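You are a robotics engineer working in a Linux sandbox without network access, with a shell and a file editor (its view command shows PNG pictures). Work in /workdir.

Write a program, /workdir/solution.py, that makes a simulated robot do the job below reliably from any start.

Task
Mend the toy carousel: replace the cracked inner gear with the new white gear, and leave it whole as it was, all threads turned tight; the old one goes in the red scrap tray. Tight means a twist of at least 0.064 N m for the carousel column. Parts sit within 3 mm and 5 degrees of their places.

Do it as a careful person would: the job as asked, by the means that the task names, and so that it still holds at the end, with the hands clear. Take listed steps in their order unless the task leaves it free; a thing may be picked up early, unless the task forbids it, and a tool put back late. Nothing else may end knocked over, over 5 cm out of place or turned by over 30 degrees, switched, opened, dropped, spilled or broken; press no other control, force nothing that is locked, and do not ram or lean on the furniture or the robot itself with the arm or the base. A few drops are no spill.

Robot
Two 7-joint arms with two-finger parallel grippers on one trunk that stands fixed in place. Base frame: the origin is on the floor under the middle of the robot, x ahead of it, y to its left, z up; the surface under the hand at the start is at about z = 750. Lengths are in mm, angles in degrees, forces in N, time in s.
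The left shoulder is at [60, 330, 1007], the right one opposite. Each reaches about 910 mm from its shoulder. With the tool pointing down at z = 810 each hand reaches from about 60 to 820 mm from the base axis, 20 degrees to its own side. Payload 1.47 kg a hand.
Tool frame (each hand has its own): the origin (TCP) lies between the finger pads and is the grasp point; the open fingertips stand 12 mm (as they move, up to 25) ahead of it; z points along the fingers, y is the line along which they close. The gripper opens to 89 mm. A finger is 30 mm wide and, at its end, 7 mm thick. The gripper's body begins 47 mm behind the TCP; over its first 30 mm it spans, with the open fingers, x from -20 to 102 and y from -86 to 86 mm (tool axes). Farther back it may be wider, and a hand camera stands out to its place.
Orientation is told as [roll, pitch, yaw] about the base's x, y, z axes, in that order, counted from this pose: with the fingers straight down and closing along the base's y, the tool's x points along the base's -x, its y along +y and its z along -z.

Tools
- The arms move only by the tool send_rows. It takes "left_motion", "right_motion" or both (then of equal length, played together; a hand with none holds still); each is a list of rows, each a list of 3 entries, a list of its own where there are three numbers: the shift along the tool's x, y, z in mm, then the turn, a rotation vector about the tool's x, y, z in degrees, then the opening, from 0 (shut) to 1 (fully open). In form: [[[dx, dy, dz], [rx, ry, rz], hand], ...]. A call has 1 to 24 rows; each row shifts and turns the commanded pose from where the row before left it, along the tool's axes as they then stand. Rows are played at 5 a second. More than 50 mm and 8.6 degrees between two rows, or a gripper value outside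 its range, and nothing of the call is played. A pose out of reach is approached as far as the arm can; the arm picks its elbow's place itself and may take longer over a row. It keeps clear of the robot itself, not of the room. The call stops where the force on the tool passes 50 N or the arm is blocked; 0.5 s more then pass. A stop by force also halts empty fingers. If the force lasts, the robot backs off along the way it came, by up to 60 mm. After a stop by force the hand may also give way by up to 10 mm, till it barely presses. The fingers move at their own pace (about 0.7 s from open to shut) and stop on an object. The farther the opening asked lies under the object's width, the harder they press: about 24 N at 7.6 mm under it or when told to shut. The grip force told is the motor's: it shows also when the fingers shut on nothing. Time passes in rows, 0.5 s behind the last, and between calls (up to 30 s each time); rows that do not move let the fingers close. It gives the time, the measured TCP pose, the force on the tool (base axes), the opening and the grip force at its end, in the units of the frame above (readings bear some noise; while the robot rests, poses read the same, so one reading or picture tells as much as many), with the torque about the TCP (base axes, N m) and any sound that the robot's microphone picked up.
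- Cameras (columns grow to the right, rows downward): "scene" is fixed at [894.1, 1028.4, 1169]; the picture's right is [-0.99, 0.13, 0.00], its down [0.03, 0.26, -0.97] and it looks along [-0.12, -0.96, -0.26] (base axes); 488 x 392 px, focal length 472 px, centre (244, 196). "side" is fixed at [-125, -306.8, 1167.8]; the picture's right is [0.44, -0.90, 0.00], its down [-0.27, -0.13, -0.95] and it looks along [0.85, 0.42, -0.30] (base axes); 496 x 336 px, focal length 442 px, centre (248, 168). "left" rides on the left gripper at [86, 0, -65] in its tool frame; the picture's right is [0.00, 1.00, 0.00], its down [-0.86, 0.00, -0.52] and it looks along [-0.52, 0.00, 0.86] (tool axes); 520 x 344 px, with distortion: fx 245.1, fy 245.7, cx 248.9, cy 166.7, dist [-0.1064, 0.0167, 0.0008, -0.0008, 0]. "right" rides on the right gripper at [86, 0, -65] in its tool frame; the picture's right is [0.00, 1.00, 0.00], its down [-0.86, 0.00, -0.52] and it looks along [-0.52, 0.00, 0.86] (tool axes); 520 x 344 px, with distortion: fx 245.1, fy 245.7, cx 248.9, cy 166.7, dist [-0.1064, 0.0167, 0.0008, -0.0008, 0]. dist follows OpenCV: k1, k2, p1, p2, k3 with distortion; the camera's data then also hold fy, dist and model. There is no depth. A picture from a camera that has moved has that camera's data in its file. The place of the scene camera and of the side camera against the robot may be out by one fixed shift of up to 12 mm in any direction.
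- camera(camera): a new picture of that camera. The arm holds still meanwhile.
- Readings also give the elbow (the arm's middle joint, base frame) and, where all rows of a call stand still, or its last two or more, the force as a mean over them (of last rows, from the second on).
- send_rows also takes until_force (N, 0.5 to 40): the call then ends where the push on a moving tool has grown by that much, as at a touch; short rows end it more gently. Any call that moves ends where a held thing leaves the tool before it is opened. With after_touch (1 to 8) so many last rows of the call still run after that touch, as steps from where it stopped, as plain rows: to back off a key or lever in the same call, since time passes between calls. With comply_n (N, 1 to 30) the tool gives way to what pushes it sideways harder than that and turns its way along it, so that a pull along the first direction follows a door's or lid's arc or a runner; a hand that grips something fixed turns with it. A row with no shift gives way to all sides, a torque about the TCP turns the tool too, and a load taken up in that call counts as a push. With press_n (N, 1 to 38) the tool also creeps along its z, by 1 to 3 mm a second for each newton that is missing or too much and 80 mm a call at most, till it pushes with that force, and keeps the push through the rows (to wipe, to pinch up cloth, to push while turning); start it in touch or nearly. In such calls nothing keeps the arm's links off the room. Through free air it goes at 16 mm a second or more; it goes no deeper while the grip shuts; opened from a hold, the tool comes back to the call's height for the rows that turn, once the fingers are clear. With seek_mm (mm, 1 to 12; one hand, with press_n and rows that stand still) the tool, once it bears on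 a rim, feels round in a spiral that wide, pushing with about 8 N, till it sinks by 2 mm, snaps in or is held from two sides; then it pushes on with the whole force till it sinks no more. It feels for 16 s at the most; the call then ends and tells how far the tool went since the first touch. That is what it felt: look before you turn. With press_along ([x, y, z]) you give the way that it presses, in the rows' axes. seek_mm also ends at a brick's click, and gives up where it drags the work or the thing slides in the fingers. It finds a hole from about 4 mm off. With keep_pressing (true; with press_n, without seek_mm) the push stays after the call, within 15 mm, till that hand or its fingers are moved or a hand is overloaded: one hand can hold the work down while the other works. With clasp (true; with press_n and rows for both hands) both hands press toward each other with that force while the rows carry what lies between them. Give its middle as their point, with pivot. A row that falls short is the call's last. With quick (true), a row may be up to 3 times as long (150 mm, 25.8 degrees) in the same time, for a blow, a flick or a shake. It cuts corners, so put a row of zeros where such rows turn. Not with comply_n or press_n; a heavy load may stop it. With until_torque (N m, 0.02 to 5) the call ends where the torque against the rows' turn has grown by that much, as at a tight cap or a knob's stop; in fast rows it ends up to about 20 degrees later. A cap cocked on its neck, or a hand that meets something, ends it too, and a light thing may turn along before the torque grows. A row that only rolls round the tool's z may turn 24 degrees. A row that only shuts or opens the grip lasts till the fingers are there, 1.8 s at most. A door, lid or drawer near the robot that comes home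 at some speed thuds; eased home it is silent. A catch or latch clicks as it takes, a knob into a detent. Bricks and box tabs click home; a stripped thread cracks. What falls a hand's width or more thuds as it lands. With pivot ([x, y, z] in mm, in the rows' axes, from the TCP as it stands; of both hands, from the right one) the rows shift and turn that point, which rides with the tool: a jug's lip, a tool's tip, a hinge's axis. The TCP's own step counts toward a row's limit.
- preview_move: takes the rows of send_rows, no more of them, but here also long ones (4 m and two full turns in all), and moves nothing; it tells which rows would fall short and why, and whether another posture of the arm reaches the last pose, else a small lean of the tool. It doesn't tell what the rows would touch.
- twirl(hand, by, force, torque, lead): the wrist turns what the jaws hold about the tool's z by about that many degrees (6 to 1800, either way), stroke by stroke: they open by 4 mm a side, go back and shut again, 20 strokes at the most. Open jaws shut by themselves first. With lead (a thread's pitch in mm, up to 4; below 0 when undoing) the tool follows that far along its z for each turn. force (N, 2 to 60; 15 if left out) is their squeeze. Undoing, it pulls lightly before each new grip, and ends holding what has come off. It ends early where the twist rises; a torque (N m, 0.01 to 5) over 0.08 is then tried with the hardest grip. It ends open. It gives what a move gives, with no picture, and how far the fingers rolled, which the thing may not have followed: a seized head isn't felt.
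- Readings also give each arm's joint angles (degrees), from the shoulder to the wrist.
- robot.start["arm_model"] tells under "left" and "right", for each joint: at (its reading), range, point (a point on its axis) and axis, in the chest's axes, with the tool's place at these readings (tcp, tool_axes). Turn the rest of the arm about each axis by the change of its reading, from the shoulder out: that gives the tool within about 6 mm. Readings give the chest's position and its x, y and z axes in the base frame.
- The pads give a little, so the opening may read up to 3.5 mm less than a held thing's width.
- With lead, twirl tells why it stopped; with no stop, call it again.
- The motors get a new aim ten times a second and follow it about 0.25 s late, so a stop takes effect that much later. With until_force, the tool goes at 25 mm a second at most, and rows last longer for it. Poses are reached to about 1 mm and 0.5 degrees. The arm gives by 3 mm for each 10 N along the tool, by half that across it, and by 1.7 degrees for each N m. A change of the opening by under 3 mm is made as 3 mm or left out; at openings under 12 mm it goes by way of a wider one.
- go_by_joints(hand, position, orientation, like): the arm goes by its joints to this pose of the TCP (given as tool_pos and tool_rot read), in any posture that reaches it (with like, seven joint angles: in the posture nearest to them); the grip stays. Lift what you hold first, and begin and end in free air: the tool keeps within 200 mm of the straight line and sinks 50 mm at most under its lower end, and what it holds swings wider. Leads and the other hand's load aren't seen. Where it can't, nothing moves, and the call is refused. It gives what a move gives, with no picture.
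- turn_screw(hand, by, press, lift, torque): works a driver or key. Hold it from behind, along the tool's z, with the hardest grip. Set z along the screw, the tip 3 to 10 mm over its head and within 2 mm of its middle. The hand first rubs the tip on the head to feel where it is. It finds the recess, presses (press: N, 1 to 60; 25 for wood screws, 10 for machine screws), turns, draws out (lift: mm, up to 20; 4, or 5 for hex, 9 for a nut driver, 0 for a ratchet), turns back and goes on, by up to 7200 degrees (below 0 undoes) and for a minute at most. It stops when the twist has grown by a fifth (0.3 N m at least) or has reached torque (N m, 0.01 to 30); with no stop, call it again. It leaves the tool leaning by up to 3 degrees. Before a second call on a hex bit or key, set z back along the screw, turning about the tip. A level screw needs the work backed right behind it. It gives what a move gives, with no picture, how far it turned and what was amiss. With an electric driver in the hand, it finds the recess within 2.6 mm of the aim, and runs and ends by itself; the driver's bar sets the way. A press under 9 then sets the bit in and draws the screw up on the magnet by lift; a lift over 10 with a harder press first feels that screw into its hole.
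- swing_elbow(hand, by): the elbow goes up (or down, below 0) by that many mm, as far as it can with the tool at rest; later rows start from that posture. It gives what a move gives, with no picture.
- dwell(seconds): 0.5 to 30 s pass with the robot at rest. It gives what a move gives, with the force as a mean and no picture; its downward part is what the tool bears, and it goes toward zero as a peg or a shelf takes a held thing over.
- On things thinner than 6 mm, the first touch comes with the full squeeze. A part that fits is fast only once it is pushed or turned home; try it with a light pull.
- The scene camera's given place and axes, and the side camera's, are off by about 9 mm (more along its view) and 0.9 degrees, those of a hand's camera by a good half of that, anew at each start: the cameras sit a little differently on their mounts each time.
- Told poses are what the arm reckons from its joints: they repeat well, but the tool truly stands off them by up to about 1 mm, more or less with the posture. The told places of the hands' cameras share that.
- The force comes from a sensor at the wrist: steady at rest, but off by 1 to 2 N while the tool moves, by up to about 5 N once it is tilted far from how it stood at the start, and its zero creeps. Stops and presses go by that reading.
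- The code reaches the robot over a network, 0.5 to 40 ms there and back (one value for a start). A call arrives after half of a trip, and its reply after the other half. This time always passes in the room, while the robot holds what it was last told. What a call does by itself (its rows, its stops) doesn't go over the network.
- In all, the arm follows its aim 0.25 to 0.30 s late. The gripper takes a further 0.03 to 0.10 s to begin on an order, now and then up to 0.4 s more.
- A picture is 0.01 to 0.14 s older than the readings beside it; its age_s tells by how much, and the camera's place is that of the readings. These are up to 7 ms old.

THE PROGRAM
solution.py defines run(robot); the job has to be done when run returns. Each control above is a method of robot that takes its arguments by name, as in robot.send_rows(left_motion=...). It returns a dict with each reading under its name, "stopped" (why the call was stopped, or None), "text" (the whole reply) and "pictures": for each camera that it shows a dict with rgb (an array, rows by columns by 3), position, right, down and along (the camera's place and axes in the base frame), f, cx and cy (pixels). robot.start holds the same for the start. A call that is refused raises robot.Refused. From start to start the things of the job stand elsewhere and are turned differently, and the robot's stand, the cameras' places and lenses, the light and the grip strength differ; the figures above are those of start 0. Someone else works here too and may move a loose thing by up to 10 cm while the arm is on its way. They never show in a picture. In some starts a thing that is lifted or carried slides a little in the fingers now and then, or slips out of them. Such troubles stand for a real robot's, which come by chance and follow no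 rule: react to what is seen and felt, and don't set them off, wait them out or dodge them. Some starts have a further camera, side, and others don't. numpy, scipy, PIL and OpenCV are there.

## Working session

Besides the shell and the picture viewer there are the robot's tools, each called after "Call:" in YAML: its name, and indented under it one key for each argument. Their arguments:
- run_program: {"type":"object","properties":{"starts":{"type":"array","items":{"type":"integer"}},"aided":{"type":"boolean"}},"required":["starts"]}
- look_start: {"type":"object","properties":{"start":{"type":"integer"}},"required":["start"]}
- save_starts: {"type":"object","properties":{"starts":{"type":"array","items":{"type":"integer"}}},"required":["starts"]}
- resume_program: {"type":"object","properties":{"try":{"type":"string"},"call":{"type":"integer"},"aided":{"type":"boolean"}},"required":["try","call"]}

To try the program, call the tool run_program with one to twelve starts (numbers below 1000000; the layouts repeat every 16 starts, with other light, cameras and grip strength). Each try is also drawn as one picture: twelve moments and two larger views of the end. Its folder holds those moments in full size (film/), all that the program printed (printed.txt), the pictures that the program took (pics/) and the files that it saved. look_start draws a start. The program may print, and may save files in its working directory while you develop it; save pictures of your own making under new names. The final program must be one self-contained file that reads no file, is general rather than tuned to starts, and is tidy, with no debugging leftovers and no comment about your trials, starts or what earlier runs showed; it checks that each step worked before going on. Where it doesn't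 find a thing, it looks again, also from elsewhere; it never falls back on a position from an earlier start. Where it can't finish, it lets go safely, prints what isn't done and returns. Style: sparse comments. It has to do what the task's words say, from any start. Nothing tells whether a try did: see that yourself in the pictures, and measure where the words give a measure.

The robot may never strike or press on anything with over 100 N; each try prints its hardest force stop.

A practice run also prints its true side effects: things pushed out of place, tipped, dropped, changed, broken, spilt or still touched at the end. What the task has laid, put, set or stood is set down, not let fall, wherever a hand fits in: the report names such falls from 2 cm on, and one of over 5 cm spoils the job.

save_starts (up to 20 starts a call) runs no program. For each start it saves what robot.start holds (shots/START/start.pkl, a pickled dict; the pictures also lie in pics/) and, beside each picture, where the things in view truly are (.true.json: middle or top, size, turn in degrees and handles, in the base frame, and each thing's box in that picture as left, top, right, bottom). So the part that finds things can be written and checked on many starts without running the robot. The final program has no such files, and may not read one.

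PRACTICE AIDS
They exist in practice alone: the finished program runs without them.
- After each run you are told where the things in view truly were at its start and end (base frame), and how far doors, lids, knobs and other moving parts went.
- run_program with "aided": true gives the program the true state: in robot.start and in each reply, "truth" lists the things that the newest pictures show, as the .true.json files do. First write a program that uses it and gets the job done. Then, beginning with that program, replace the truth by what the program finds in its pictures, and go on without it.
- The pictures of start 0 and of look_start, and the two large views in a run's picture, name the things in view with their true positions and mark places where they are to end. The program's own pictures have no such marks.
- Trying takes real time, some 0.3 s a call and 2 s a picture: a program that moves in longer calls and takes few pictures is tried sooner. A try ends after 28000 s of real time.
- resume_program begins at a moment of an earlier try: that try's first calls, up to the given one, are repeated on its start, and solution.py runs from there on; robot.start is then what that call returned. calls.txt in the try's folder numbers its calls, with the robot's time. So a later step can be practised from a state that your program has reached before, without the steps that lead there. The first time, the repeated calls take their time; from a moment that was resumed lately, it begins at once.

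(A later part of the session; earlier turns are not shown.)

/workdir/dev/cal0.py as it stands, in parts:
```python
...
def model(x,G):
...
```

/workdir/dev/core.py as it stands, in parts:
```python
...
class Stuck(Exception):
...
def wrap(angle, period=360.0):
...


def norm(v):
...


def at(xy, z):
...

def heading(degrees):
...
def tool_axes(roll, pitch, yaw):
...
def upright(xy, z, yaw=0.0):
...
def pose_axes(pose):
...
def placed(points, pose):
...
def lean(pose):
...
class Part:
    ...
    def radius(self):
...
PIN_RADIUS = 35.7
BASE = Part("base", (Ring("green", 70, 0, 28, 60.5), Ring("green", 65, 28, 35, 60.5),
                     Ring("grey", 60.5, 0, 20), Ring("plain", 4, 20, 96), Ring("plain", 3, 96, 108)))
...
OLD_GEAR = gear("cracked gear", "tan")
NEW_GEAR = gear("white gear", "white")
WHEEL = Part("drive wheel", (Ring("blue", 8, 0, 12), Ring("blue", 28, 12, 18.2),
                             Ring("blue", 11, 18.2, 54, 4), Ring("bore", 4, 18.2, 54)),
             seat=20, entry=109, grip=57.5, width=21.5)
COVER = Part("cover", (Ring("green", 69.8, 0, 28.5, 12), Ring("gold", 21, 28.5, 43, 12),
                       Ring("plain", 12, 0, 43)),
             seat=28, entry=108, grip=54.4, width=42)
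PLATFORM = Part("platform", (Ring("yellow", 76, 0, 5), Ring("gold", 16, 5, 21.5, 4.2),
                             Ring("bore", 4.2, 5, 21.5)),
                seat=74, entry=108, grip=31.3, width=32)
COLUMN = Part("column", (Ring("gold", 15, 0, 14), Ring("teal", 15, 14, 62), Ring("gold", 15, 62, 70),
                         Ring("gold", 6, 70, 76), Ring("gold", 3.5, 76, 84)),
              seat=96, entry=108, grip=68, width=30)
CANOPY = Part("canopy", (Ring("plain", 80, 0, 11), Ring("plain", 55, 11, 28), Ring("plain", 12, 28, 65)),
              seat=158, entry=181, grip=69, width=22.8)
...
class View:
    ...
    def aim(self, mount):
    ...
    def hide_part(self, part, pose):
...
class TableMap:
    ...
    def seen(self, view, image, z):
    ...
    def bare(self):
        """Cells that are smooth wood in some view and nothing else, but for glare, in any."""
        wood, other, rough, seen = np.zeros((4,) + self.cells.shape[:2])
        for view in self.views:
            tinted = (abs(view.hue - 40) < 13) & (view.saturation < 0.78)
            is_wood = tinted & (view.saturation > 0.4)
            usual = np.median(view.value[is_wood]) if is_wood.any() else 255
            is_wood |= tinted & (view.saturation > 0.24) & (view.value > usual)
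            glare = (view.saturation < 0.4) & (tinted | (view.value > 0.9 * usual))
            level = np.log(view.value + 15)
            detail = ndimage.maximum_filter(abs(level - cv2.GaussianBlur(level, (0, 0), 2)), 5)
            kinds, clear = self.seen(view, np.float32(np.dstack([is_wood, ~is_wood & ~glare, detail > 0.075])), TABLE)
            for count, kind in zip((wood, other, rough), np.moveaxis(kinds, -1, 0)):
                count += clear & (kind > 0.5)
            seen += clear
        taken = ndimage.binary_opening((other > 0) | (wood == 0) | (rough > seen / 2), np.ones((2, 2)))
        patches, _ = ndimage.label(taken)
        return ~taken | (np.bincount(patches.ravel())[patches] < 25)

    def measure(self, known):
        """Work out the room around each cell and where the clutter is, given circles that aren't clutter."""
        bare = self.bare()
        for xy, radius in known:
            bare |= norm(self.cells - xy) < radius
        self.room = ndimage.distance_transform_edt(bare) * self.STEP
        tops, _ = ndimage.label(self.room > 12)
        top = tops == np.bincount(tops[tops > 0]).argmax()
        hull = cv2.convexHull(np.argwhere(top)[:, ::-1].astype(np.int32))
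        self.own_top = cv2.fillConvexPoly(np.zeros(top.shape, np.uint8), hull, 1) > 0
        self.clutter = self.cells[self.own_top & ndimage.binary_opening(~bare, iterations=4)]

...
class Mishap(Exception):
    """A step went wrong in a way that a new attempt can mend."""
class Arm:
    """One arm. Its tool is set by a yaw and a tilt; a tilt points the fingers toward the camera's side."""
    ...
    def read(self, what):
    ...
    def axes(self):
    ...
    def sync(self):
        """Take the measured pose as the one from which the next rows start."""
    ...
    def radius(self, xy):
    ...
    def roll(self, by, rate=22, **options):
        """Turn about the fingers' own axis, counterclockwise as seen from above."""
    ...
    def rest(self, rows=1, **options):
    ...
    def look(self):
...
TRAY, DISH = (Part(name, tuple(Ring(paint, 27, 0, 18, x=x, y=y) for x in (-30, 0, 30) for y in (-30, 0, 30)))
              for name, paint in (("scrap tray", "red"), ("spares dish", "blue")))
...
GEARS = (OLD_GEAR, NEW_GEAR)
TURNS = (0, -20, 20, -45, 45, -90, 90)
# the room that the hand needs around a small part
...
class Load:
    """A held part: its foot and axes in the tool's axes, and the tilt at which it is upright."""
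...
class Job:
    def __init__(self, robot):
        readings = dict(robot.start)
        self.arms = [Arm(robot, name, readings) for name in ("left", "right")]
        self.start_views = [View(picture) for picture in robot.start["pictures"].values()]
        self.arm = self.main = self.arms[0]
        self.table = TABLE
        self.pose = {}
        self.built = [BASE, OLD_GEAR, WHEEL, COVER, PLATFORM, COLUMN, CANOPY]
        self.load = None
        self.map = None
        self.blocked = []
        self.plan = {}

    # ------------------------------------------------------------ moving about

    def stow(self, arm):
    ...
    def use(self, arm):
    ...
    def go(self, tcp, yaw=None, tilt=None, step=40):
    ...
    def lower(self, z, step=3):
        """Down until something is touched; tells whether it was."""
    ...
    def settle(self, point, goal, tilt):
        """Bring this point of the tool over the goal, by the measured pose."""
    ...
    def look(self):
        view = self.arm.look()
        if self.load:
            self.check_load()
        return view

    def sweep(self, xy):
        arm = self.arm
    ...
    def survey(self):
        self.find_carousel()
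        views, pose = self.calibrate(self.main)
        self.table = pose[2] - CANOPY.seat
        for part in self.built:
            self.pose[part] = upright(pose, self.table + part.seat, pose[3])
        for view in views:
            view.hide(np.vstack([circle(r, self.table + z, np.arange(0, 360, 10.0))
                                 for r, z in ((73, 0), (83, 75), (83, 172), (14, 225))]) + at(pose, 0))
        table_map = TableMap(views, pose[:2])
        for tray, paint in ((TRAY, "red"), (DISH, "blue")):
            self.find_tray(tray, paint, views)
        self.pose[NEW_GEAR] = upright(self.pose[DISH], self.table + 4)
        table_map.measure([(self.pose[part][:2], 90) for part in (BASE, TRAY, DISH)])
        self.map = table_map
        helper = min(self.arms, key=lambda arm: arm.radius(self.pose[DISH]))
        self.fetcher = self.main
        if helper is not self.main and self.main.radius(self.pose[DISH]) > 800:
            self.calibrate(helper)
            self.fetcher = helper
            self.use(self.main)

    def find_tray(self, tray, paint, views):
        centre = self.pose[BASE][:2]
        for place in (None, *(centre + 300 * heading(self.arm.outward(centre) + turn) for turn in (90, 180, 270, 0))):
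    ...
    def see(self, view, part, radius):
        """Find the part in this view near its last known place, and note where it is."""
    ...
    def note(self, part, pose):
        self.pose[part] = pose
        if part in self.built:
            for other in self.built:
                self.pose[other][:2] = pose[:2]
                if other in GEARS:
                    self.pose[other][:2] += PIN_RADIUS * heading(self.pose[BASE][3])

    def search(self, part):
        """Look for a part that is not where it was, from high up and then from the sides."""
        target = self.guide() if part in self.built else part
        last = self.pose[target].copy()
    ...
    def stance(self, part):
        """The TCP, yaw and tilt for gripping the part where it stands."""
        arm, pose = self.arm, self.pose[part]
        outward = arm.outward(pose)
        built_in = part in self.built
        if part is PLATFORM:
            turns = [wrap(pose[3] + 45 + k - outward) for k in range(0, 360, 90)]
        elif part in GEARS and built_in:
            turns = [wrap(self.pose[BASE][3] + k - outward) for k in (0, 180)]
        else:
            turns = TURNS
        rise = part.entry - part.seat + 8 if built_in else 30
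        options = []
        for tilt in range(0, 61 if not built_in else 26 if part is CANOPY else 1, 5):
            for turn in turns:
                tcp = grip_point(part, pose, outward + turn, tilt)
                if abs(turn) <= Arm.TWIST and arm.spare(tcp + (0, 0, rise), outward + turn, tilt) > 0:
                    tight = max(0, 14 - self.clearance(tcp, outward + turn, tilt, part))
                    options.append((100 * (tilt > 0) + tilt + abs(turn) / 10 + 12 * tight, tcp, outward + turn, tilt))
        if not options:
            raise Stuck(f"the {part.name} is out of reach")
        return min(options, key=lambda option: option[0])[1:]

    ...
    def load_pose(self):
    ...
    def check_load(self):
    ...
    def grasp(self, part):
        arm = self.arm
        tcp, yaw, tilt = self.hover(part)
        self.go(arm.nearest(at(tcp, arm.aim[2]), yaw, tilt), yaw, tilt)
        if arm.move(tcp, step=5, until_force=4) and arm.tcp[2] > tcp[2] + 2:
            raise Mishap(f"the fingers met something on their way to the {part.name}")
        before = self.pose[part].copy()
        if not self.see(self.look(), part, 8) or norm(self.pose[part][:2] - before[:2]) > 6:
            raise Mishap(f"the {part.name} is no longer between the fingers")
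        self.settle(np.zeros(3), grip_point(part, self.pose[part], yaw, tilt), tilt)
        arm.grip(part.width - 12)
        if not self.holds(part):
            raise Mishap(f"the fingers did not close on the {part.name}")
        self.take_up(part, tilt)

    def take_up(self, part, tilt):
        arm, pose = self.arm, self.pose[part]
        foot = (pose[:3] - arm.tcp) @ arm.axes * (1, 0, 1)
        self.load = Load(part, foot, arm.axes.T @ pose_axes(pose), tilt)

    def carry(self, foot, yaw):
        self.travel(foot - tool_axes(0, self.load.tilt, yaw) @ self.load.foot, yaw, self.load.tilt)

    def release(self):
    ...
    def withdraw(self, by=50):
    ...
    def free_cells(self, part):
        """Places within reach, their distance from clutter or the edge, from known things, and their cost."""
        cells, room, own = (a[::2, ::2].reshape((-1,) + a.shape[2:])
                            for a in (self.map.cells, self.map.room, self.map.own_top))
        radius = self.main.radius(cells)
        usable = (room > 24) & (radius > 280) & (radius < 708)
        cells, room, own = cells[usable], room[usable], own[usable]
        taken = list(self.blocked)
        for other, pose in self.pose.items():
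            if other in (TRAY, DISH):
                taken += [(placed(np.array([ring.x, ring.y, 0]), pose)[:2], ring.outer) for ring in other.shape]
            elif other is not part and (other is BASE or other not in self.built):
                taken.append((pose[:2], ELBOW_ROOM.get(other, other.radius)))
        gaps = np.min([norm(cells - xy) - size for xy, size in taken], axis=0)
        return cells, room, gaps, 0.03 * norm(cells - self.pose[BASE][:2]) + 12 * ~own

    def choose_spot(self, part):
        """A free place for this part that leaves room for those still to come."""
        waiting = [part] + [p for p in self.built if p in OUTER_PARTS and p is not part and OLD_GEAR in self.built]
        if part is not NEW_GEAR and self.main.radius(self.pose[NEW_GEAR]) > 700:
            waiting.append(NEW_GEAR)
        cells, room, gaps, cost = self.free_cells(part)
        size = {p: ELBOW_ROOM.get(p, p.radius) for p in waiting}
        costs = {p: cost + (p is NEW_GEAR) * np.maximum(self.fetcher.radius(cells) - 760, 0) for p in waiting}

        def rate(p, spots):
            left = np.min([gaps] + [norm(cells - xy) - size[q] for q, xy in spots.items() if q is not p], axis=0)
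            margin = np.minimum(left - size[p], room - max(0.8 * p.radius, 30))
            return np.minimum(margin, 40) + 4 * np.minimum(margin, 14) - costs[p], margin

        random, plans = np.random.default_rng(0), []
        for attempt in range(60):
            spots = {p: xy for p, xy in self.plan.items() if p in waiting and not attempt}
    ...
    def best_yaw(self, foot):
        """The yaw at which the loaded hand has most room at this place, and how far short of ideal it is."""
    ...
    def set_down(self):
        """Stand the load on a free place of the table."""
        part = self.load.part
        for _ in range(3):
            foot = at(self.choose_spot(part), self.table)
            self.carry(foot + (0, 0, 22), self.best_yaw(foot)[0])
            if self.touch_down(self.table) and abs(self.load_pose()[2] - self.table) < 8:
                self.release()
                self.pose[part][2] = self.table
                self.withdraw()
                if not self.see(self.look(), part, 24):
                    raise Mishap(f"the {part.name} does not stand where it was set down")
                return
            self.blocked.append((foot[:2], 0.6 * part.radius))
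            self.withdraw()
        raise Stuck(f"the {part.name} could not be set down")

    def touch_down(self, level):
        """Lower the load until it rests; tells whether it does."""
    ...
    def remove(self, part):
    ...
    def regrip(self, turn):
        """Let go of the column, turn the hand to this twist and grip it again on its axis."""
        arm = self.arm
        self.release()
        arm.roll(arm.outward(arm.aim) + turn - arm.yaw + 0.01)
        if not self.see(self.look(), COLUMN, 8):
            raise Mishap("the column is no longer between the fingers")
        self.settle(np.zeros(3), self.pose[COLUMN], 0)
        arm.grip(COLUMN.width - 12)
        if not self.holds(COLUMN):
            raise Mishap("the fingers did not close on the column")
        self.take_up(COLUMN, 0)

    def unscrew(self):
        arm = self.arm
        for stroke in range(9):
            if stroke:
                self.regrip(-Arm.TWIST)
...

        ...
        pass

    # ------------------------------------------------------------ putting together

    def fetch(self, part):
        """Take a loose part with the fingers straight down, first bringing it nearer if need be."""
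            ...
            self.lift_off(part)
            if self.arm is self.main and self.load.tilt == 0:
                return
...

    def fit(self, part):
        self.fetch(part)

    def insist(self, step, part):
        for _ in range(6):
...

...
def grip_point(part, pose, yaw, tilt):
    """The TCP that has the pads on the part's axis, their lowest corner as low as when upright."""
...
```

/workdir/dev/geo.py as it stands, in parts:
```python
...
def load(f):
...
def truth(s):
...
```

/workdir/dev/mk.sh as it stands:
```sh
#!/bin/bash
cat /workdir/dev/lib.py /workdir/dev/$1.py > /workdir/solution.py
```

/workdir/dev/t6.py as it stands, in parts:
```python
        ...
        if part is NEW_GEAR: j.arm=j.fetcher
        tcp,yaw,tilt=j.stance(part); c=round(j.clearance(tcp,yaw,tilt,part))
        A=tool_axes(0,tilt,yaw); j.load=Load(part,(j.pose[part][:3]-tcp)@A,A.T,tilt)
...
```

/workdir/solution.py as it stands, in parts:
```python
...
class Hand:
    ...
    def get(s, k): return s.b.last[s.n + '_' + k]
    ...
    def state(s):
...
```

View /workdir/dev/v.png

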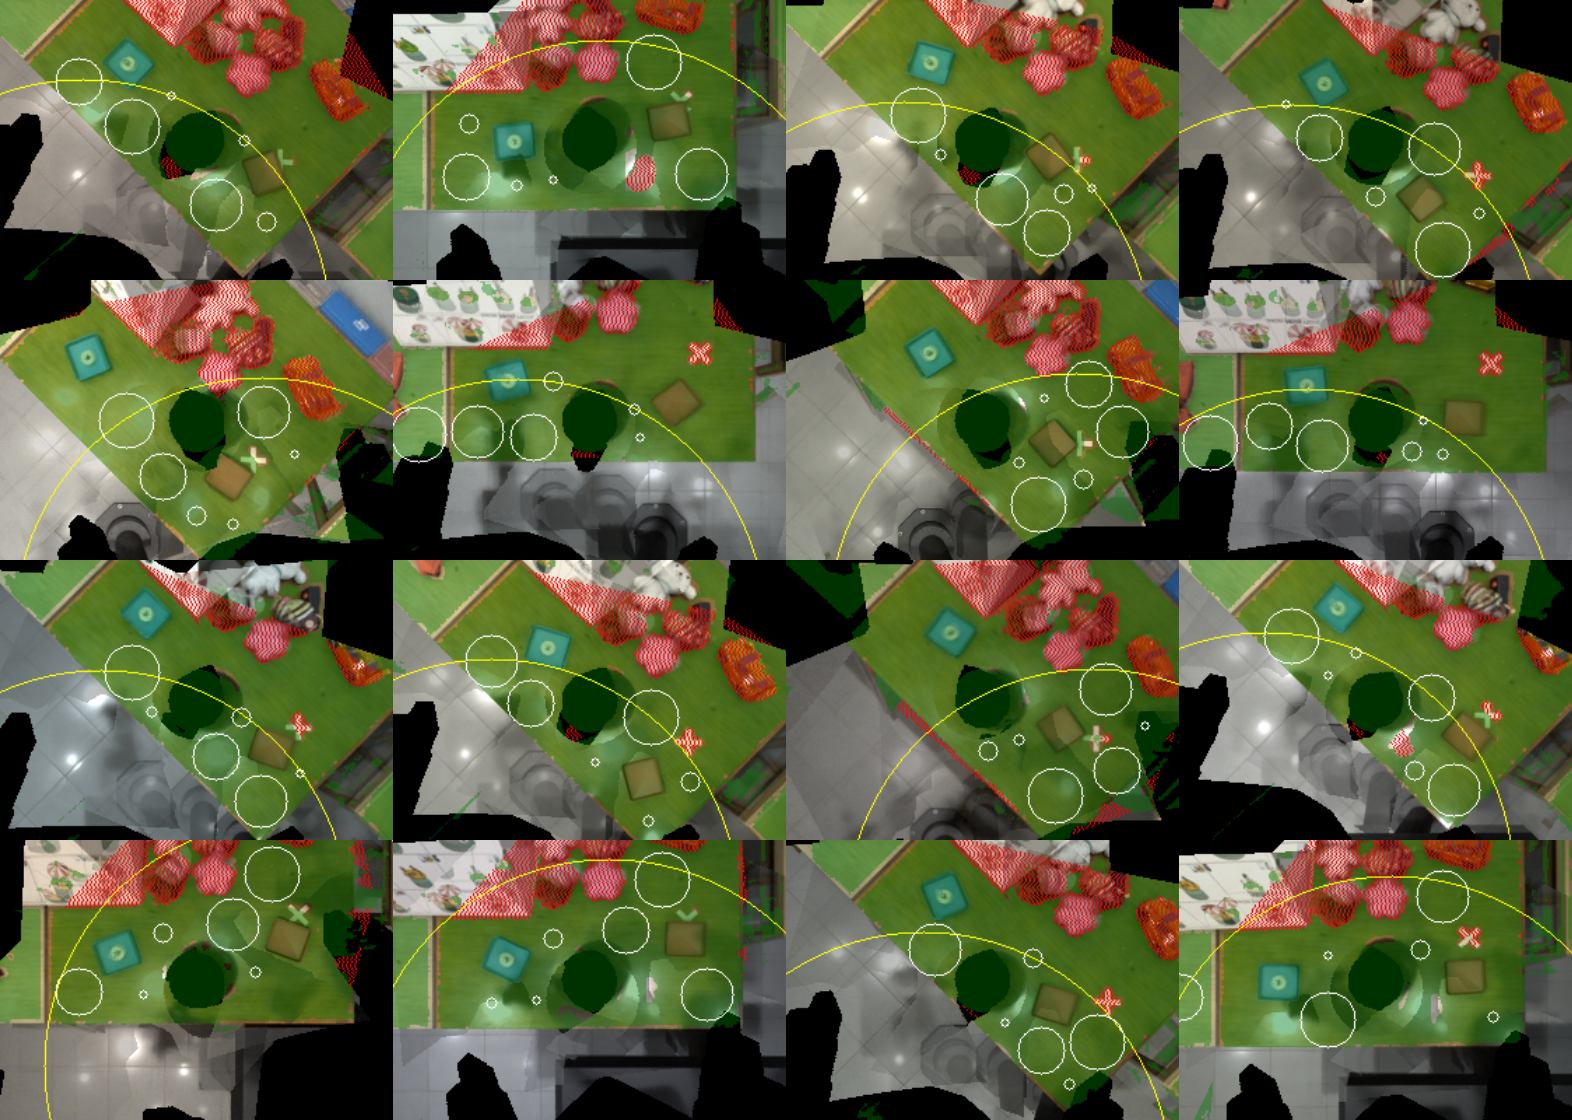

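```bash
cd /workdir; python - <<'EOF'
p='src/f_job.py'; s=open(p).read()
def rep(a,b):
    global s
    assert a in s, a
    s=s.replace(a,b)
rep('''        usable = (room > 24) & (radius > 280) & (radius < 708)''','''        usable = (room > 24) & (radius > 280) & (radius < UPRIGHT_REACH + 70)''')
rep('''        costs = {p: cost + (p is NEW_GEAR) * np.maximum(self.fetcher.radius(cells) - 760, 0) for p in waiting}
''','''        beyond = np.maximum(self.main.radius(cells) - UPRIGHT_REACH, 0)
        costs = {p: cost + beyond * (0.15 if p is CANOPY else 1000) for p in waiting}
        if NEW_GEAR in costs:
            costs[NEW_GEAR] += np.maximum(self.fetcher.radius(cells) - 760, 0)
        if self.load and part is CANOPY:
            costs[part] += 1000 * np.maximum(beyond - 4 * self.load.tilt, 0)
''')
rep("TURNS = (0,","UPRIGHT_REACH = 708.0\nTHREAD_START = 101.3\nTIGHT = 0.064\nTURNS = (0,")
a=s.index('        rise = part.entry - part.seat + 8 if built_in'); b=s.index('                    tight = max(0')
s=s[:a]+'''        feet = [pose[:3] + (0, 0, part.entry - part.seat + 8 if built_in else 30)]
        if part is CANOPY:
            feet.append(at(self.plan[part], self.table + 30) if built_in
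                        else at(self.pose[BASE], self.table + part.entry + 10))
        options = []
        for tilt in range(0, 61 if not built_in else 26 if part is CANOPY else 1, 5):
            for turn in turns:
                tcp = grip_point(part, pose, outward + turn, tilt)
                spare = min(arm.spare(foot + tcp - pose[:3], arm.outward(foot) + turn, tilt) for foot in feet)
                if abs(turn) <= Arm.TWIST and spare > 0:
'''+s[b:]
rep('''            self.fetcher = helper
            self.use(self.main)
''','''            self.fetcher = helper
            self.use(self.main)
            self.pose[CANOPY] = upright(pose, self.table + CANOPY.seat, pose[3])
        self.choose_spot(CANOPY)
''')
rep('''        self.plan = {}
''','''        self.plan = {}
        self.old_yaw = {}
        self.pin = np.array([PIN_RADIUS, 0, 0])
''')
rep('''                    self.pose[other][:2] += PIN_RADIUS * heading(self.pose[BASE][3])''','''                    self.pose[other][:2] = placed(self.pin, upright(pose, 0, self.pose[BASE][3]))[:2]''')
rep('''        if part in self.built:
            if part is COLUMN:
                self.unscrew()
            arm = self.arm
            self.go(arm.aim + (0, 0, self.table + part.entry + 8 - self.load_pose()[2]), step=12)
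            self.built.remove(part)
''','''        if part in self.built:
            self.old_yaw.setdefault(part, self.pose[part][3])
            if part is COLUMN:
                self.unscrew()
            self.built.remove(part)
            self.go(self.arm.aim + (0, 0, self.table + part.entry + 8 - self.load_pose()[2]), step=12)
            if part is OLD_GEAR and self.see(self.look(), BASE, 8):
                self.pin = (self.pose[part][:3] - self.pose[BASE][:3]) @ pose_axes(self.pose[BASE])
''')
rep('''        view = self.arm.look()
        if self.load:
            self.check_load()
        return view
''','''        view = self.arm.look()
        self.check_load()
        if self.load:
            view.hide_part(self.load.part, self.load_pose())
        return view
''')
rep('''        self.load = Load(part, foot, arm.axes.T @ pose_axes(pose), tilt)
''','''        self.load = Load(part, foot, arm.axes.T @ pose_axes(pose), tilt)

    def inspect_load(self):
        self.arm.look()
''')
rep('''            self.carry(foot + (0, 0, 22), self.best_yaw(foot)[0])
''','''            self.carry(foot + (0, 0, 22), self.best_yaw(foot)[0])
            self.inspect_load()
''')
rep('''        self.take_up(part, tilt)

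    def take_up''','''        self.take_up(part, tilt)
        self.inspect_load()

    def take_up''')
a=s.index('    def unscrew(self):'); b=s.index('    # ------------------------------------------------------------ putting together')
s=s[:a]+'''    def pull_on_column(self):
        """The force with which the column holds back when it is raised a little."""
        arm, height = self.arm, self.arm.aim[2]
        self.go(arm.aim + (0, 0, 3.5))
        arm.rest(3)
        pull = self.idle_force - arm.read("mean force")[2]
        self.go(at(arm.aim, height))
        return pull

    def unscrew(self):
        arm = self.arm
        for stroke in range(16):
            self.regrip(-Arm.TWIST)
            arm.roll(2 * Arm.TWIST)
            self.check_load()
            if stroke >= 8 and self.pull_on_column() < 2.2:
                self.regrip(0)
                return
        raise Stuck("the column does not come off its thread")

    def tighten(self):
        arm = self.arm
        for stroke in range(16):
            self.regrip(Arm.TWIST)
            arm.rest(2, press_n=4)
            arm.sync()
            if arm.roll(-2 * Arm.TWIST, 22 if stroke < 7 else 6, until_torque=0.08, press_n=4):
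                arm.rest(3)
                break

'''+s[b:]
rep('''        arm.roll(arm.outward(arm.aim) + turn - arm.yaw + 0.01)
        if not self.see(self.look(), COLUMN, 8):
            raise Mishap("the column is no longer between the fingers")
''','''        arm.roll(arm.outward(arm.aim) + turn - arm.yaw + 0.01)
        if not self.see(self.look(), COLUMN, 8):
            raise Mishap("the column is no longer between the fingers")
        self.idle_force = arm.read("force")[2]
''')
rep("if self.arm is self.main and self.load.tilt == 0:","if self.arm is self.main and (self.load.tilt == 0 or part is CANOPY):")
a=s.index('    def fit(self, part):'); b=s.index('    def insist')
s=s[:a]+'''    def seat_of(self, part):
        return placed(self.pin, self.pose[BASE])[:2] if part in GEARS else self.pose[self.guide()][:2]

    def fitting_yaw(self, part):
        """The hand's yaw for building the load in: turned as it was before, or clear of the spindle."""
        outward = self.arm.outward(self.pose[BASE])
        if part in GEARS:
            return outward + wrap(self.pose[BASE][3] - outward, 180)
        if part is COLUMN:
            return outward
        yaw = self.arm.yaw + self.old_yaw[part] - self.load_pose()[3]
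        return outward + np.clip(wrap(yaw - outward, {CANOPY: 60, PLATFORM: 90}.get(part, 360)), -Arm.TWIST, Arm.TWIST)

    def line_up(self, part):
        """Bring the load right over its seat, after a look to see that the carousel has not moved."""
        guide = BASE if part in GEARS else self.guide()
        wide = part.radius > 50
        for _ in range(3):
            known, yaw = self.pose[guide].copy(), self.fitting_yaw(part)
            self.carry(at(self.seat_of(part) + wide * 45 * heading(yaw), self.table + part.entry + 10), yaw)
            if not self.see(self.look(), guide, 24):
                raise Mishap("the carousel is not where it was")
            moved = norm(self.pose[guide][:2] - known[:2])
            if wide and moved < 2.5:
                self.note(guide, known)
            if moved < 8:
                break
        foot = at(self.seat_of(part), self.table + part.entry + 6)
        self.go(foot - tool_axes(0, self.load.tilt, yaw) @ self.load.foot)
        self.inspect_load()
        self.settle(self.load.foot, foot, self.load.tilt)

    def slide_on(self, part):
        """Lower the load to its seat, feeling for the hole and for the mesh where it catches."""
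        arm = self.arm
        level = self.table + (THREAD_START if part is COLUMN else part.seat)
        for attempt in range(4):
            self.touch_down(level)
            high = self.load_pose()[2] - level
            if high < 2.5:
                return
            down = list(map(float, -arm.axes[2]))
            if part is COLUMN:
                arm.rest(4, press_n=6)
            elif high < 8 and attempt % 2 and self.load.tilt == 0:
                arm.roll(7, 2, press_n=3)
            else:
                arm.rest(2, press_n=6, seek_mm=4, press_along=down)
            arm.sync()
        raise Mishap(f"the {part.name} did not go onto its seat")

    def fit(self, part):
        if part not in self.built:
            self.fetch(part)
            self.line_up(part)
            self.slide_on(part)
            self.built.append(part)
        if part is COLUMN:
            self.tighten()
        self.release()
        self.pose[part][2] = self.table + part.seat
        self.withdraw()
        if not self.see(self.look(), part, 8):
            raise Mishap(f"the {part.name} does not sit in its place")

'''+s[b:]
open(p,'w').write(s)
p='src/d_scene.py'; s=open(p).read()
rep('''        return ~taken | (np.bincount(patches.ravel())[patches] < 25)''','''        return ~taken | (np.bincount(patches.ravel())[patches] < 25), seen > 0''')
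rep('''        """Cells that are smooth wood in some view and nothing else, but for glare, in any."""''','''        """Cells that are smooth wood in some view and nothing else, but for glare, in any; and the cells seen."""''')
rep("bare = self.bare()","bare, seen = self.bare()")
rep("ndimage.binary_opening(~bare, iterations=4)]","ndimage.binary_opening(~bare & seen, iterations=4)]")
open(p,'w').write(s)
EOF
cat > dev/tail.py <<'EOF'


# ================= development only =================
import time as _time, pickle as _pickle, traceback as _tb, base64 as _b64, zlib as _zlib, io as _io
_F = open('log.txt', 'w', buffering=1)
def L(*a): print(*a, file=_F)
def f1(v, n=1): return '[' + ' '.join(f'{x:.{n}f}' for x in np.ravel(v)) + ']'
_NAMES = {'carousel base': BASE, 'white gear': NEW_GEAR, 'carousel cover': COVER, 'horse platform': PLATFORM, 'striped canopy': CANOPY,
          'carousel column': COLUMN, 'scrap tray': TRAY, 'red scrap tray': TRAY, 'blue spares dish': DISH}
_ALL = {p.name: p for p in (BASE, OLD_GEAR, NEW_GEAR, WHEEL, COVER, PLATFORM, COLUMN, CANOPY, TRAY, DISH)}
def _part(name):
    if name in _NAMES: return _NAMES[name]
    if 'cracked' in name: return OLD_GEAR
    if 'wheel' in name and 'rear' not in name and 'front' not in name: return WHEEL
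class Spy:
    def __init__(s, robot, n0=0):
        s.r = robot; s.start = robot.start; s.Refused = robot.Refused; s.n = n0; s.truth = {}; s.job = None; s.fresh = set(); s.names = set()
    def __getattr__(s, name):
        def call(**k):
            r = getattr(s.r, name)(**k); s.n += 1
            h = 'left' if 'left_motion' in k else 'right' if 'right_motion' in k else k.get('hand', k.get('camera', 'left'))
            if h not in ('left', 'right'): h = 'left'
            rows = k.get(h + '_motion')
            o = ' '.join(f'{a}={b}' for a, b in k.items() if 'motion' not in a and a not in ('press_along', 'camera'))
            g = lambda a: r.get(h + '_' + a, np.nan)
            snd = [l for l in r['text'].split('\n') if any(w in l.lower() for w in ('sound', 'heard', 'micro', 'seek', 'felt', 'short'))]
            if name == 'camera':
                L(f'#{s.n} pic {h}')
                s.fresh = set()
                for t in r.get('truth', []):
                    p = _part(t['name'])
                    if p: s.truth[p] = t; s.fresh.add(p)
                    elif t['name'] not in s.names: s.names.add(t['name']); L('  other', t['name'])
                j = s.job
                if j and j.load and j.load.part in s.fresh:
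                    t = s.truth[j.load.part]; p = j.load_pose(); A = j.arm.axes
                    mid = placed(np.array([0, 0, j.load.part.height / 2]), p)
                    L(f'   INHAND {j.load.part.name} true-model(tool) {f1((np.array(t["centre"]) - mid) @ A)} tilt {t.get("tilt")} model lean {lean(p):.1f}')
            else:
                L(f'#{s.n} t{r["time_s"]:.0f} {name if name != "send_rows" else ""}{h[0]}{len(rows) if rows else ""} {o} p{f1(g("tool_pos"))} r{f1(g("tool_rot"))} F{f1(g("force"))} T{f1(g("ft_torque"), 3)} w{g("grip_width")} f{g("finger_force")}',
                  ('STOP ' + r['stopped'][:70]) if r['stopped'] else '', ' | '.join(snd)[:200])
                if name == 'twirl': L(r['text'][:500])
            return r
        return call
def _wrap(name):
    f = getattr(Job, name)
    def g(self, *a, **k):
        L(f'> {name}', *[x.name for x in a if isinstance(x, (Part, Arm))])
        return f(self, *a, **k)
    setattr(Job, name, g)
for _n in ('find_carousel calibrate hover grasp set_down scrap regrip unscrew tighten fetch line_up slide_on search back_off stow '
           'right_up check_seat let_go').split():
    if hasattr(Job, _n): _wrap(_n)
_see = Job.see
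def _see2(self, view, part, radius, *a, **k):
    before = self.pose[part].copy(); ok = _see(self, view, part, radius, *a, **k); p = self.pose[part]; t = SPY.truth.get(part) if part in SPY.fresh else None
    L(f'   see {part.name} {ok} {f1(p[:4])} moved {norm(p[:2] - before[:2]):.1f}', f'ERR {f1(p[:2] - t["centre"][:2])} true {t["centre"]} yaw {t.get("yaw")} tilt {t.get("tilt")}' if t else '')
    return ok
Job.see = _see2
_spot = spot
def spot(view, shape, guess, radius, *a, **k):
    t = _time.process_time(); r = _spot(view, shape, guess, radius, *a, **k); L(f'     spot {shape[0].paint} r{radius} {f1(r[0])} score {r[1]:.2f} {_time.process_time() - t:.1f}s'); return r
class _P(_pickle.Pickler):
    def persistent_id(s, o):
        if isinstance(o, Part): return 'P' + o.name
        if isinstance(o, Spy): return 'S'
        if isinstance(o, View): return 'V'
    def reducer_override(s, o):
        if isinstance(o, type) and o.__name__ in ('Job', 'Arm', 'Load', 'TableMap'): return str, ('CLS' + o.__name__,)
        return NotImplemented
def _state(job):
    def conv(o):
        if isinstance(o, Part): return ('PART', o.name)
        if isinstance(o, Arm): return ('ARM', o.name)
        if isinstance(o, (Load, TableMap)): return ('OBJ', type(o).__name__, conv({k: v for k, v in vars(o).items() if k != 'views'}))
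        if isinstance(o, dict): return {conv(k): conv(v) for k, v in o.items()}
        if isinstance(o, list): return [conv(v) for v in o]
        if isinstance(o, set): return {conv(v) for v in o}
        return o
    return (conv({k: v for k, v in vars(job).items() if k not in ('start_views', 'arms', 'robot')}),
            [{k: v for k, v in vars(a).items() if k not in ('robot', 'readings')} for a in job.arms])
def _restore(job, state):
    def conv(o):
        if isinstance(o, tuple) and o and isinstance(o[0], str):
            if o[0] == 'PART': return _ALL[o[1]]
            if o[0] == 'ARM': return job.arms[o[1] == 'right']
            if o[0] == 'OBJ':
                x = object.__new__(globals()[o[1]]); vars(x).update(conv(o[2])); return x
        if isinstance(o, dict): return {conv(k): conv(v) for k, v in o.items()}
        if isinstance(o, list): return [conv(v) for v in o]
        if isinstance(o, set): return {conv(v) for v in o}
        return o
    vars(job).update(conv(state[0]))
    for a, d in zip(job.arms, state[1]): vars(a).update(d)
def snap(job, tag):
    L(f'=== {tag} at call {SPY.n}')
    open(f'state_{SPY.n}.bin', 'wb').write(_zlib.compress(_pickle.dumps((SPY.n, tag, _state(job)))))
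_insist = Job.insist
_SKIP = [None]
def _insist2(self, step, part):
    tag = f'{step.__name__ if step.__name__ != "g" else "scrap"} {part.name}'
    if _SKIP[0] and _SKIP[0] != tag: return
    _SKIP[0] = None
    snap(self, tag)
    return _insist(self, step, part)
Job.insist = _insist2
_print = print
def print(*a, **k):
    if 'file' not in k: _print('PRINT', *a, file=_F)
    _print(*a, **k)
_init = Job.__init__
def _init2(self, robot):
    _init(self, robot); SPY.job = self
    if RESUME:
        SPY.n, _SKIP[0], state = _pickle.loads(_zlib.decompress(_b64.b64decode(RESUME)))
        _restore(self, state); self.survey = lambda: None
Job.__init__ = _init2
_run = run
def run(robot):
    global SPY
    SPY = Spy(robot)
    if RESUME and 'arm_model' not in robot.start: robot.start['arm_model'] = {n: {'point': [[60, y, 0]]} for n, y in (('left', 330), ('right', -330))}
    if RESUME: robot.start.setdefault('pictures', {})
    try:
        (EXPERIMENT if 'EXPERIMENT' in globals() else _run)(SPY)
    except Exception:
        L(_tb.format_exc()); print(_tb.format_exc()[-600:])
EOF
cat > dev/mkdev.py <<'EOF'
# usage: mkdev.py [state file|-] [extra file]
import sys,glob,base64
core=''.join(open(f).read() for f in sorted(glob.glob('/workdir/src/*.py')))
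open('/workdir/dev/core.py','w').write(core)
st=sys.argv[1] if len(sys.argv)>1 else '-'
r=repr(base64.b64encode(open(st,'rb').read()).decode()) if st!='-' else 'None'
ex=''.join(open(f).read() for f in sys.argv[2:])
open('/workdir/solution.py','w').write(core+open('/workdir/dev/tail.py').read()+f'RESUME = {r}\n'+ex)
compile(open('/workdir/solution.py').read(),'s','exec')
EOF
python dev/mkdev.py; python -m pyflakes dev/core.py 2>&1 | head; sed -i 's/^        tcp,yaw,tilt=j.stance(part);/        tcp,yaw,tilt=j.stance(part);/' dev/t6.py; python dev/t6.py; cat shots/1/pics/000_left.true.json | head -c 1500
```

```text
python3.13: No module named pyflakes
0 left left 10/26/m13/f0 0/3/m34/f2 0/13/m24/f0 0/20/m27/f0 0/18/m36/f0 10/33/m31/f0 11.8
1 left left 0/26/m29/f2 0/3/m41/f3 0/13/m36/f0 0/20/m35/f0 0/18/m41/f2 0/39/m36/f0 9.7
2 left left 15/27/m7/f0 0/3/m22/f2 0/13/m33/f0 0/20/m21/f0 0/18/m33/f0 25/39/m19/f2 11.4
3 left left 10/26/m26/f0 0/3/m34/f0 0/13/m17/f5 0/20/m10/f0 0/18/m37/f0 15/33/m26/f0 6.8
4 right left 0/26/m40/f0 0/3/m41/f2 0/13/m34/f0 0/20/m35/f0 0/18/m41/f0 15/57/m37/f0 9.0
5 left left 15/27/m7/f0 0/3/m18/f4 0/13/m13/f0 0/20/m15/f0 0/18/m27/f0 0/30/m19/f0 3.6
6 right left 0/26/m33/f0 0/3/m27/f2 0/13/m19/f4 0/20/m21/f15 0/18/m30/f0 20/68/m19/f0 17.0
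7 left left 15/27/m-1/f0 0/3/m24/f4 0/13/m12/f0 0/20/m16/f0 0/18/m22/f0 0/28/m19/f0 6.2
8 left left 5/26/m18/f0 0/3/m15/f0 0/13/m16/f0 0/20/m20/f0 0/18/m21/f0 45/33/m18/f0 7.1
9 left left 10/26/m26/f0 0/3/m42/f0 0/13/m16/f0 0/20/m32/f0 0/18/m36/f3 10/36/m29/f0 6.6
10 right left 5/26/m37/f0 0/3/m41/f4 0/13/m35/f0 0/20/m20/f2 0/18/m31/f4 35/41/m32/f0 13.6
11 left left 15/27/m26/f0 0/3/m35/f2 0/13/m15/f0 0/20/m22/f0 0/18/m15/f9 20/20/m40/f0 6.5
12 left left 0/26/m31/f2 0/3/m44/f0 0/13/m26/f4 0/20/m23/f0 0/18/m43/f7 0/47/m35/f0 15.4
13 left left 0/26/m27/f2 0/3/m40/f0 0/13/m29/f2 0/20/m28/f2 0/18/m40/f10 0/19/m44/f0 8.7
14 left left 10/26/m20/f0 0/3/m32/f9 0/13/m20/f0 0/20/m12/f0 0/18/m40/f0 25/47/m25/f0 8.9
15 left left 0/26/m16/f0 0/3/m42/f2 0/13/m32/f9 0/20/m36/f0 0/18/m41/f0 0/55/m41/f0 6.2
{"time_s": 0.0, "things": [{"name": "carousel base", "centre": [479.0, 370.0, 804.0], "size": [140.0, 140.0, 108.0], "yaw": -72.0, "tilt": 0, "foot_top_z": [750.0, 858.0], "box": [189, 101, 255, 135]}, {"name": "white gear", "centre": [476.0, 582.0, 766.0], "size": [40.0, 40.0, 25.0], "yaw": -85.0, "tilt": 0, "foot_top_z": [754.0, 779.0], "box": [316, 126, 337, 147]}, {"name": "carousel cover", "centre": [479.0, 370.0, 799.0], "size": [140.0, 140.0, 43.0], "yaw": -72.0, "tilt": 0, "foot_top_z": [778.0, 821.0], "box": [191, 105, 254, 133]}, {"name": "horse platform", "centre": [479.0, 370.0, 855.0], "size": [152.0, 152.0, 63.0], "yaw": -72.0, "tilt": 0, "foot_top_z": [824.0, 887.0], "box": [173, 110, 259, 159]}, {"name": "striped canopy", "centre": [479.0, 370.0, 941.0], "size": [161.0, 161.0, 65.0], "yaw": -72.0, "tilt": 0, "foot_top_z": [908.0, 973.0], "box": [151, 128, 264, 226]}, {"name": "carousel column", "centre": [479.0, 370.0, 888.0], "size": [30.0, 30.0, 84.0], "yaw": -72.0,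 "tilt": 0, "foot_top_z": [846.0, 930.0]}, {"name": "scrap tray", "top": [532.0, 147.0, 754.0], "size": [104.0, 94.0], "yaw": -79.0}, {"name": "red scrap tray", "centre": [532.0, 147.0, 759.0], "size": [110.0, 100.0, 18.0], "yaw": -79.0, "tilt": 0, "foot_top_z": [750.0, 768.0], "box": [82, 134, 148, 185]}, {"name": "blue spares dish", "centre": [476.0, 582.0, 759.0], "size": [110.0, 100.0, 18.0], "yaw": -85.0, "tilt": 0, "foot_top_z": [750.0, 768.0], "box": [298, 110, 358, 163]}]}
```

```bash
cd /workdir; sed -i "s/if p: s.truth\[p\] = t; s.fresh.add(p)/if p and 'centre' in t: s.truth[p] = t; s.fresh.add(p)/" dev/tail.py; python dev/mkdev.py
```

```text
(no output)
```

Call:
run_program:
  starts: [1]
  aided: true

```text
start 1: the program ran to its end; ended at 599 s after 420 calls; force stops 0; side effects: none; picture: runs/016_start1/film.png
truly, at the start (base frame, mm): carousel base middle [479.0, 370.0, 804.0], turned -72.0 degrees; white gear middle [476.0, 582.0, 766.0], turned -85.0 degrees; carousel cover middle [479.0, 370.0, 799.0], turned -72.0 degrees; horse platform middle [479.0, 370.0, 855.0], turned -72.0 degrees; striped canopy middle [479.0, 370.0, 941.0], turned -72.0 degrees; carousel column middle [479.0, 370.0, 888.0], turned -72.0 degrees; scrap tray top [532.0, 147.0, 754.0], turned -79.0 degrees; red scrap tray middle [532.0, 147.0, 759.0], turned -79.0 degrees; blue spares dish middle [476.0, 582.0, 759.0], turned -85.0 degrees
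truly, at the end (base frame, mm): carousel base middle [479.0, 370.0, 804.0], turned -72.0 degrees; white gear middle [476.0, 582.0, 766.0], turned -85.0 degrees; carousel cover middle [479.0, 370.0, 799.0], turned -72.0 degrees; horse platform middle [479.0, 370.0, 855.0], turned -72.0 degrees; striped canopy middle [704.0, 195.0, 782.0], turned -90.0 degrees; carousel column middle [479.0, 370.0, 888.0], turned -72.0 degrees; scrap tray top [532.0, 147.0, 754.0], turned -79.0 degrees
truly, parts that move: drive stick turns from 0 (shut) to 25 (open) degrees: -0 at the start, -0 to -0 on the way, -0 at the end; rear wheels turns from 0 (shut) to 360 (open) degrees: 0 at the start, 0 to 0 on the way, 0 at the end; front wheels turns from 0 (shut) to 360 (open) degrees: 0 at the start, 0 to 0 on the way, 0 at the end; light button slides from 0 (shut) to 3 (open) mm: -0 at the start, -0 to -0 on the way, -0 at the end
the column could not be approached; trying again
the column is no longer between the fingers; trying again
the column could not be approached; trying again
the column could not be approached; trying again
the column could not be approached; trying again
the column could not be approached; trying again
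Not finished: the column could not be approached
```

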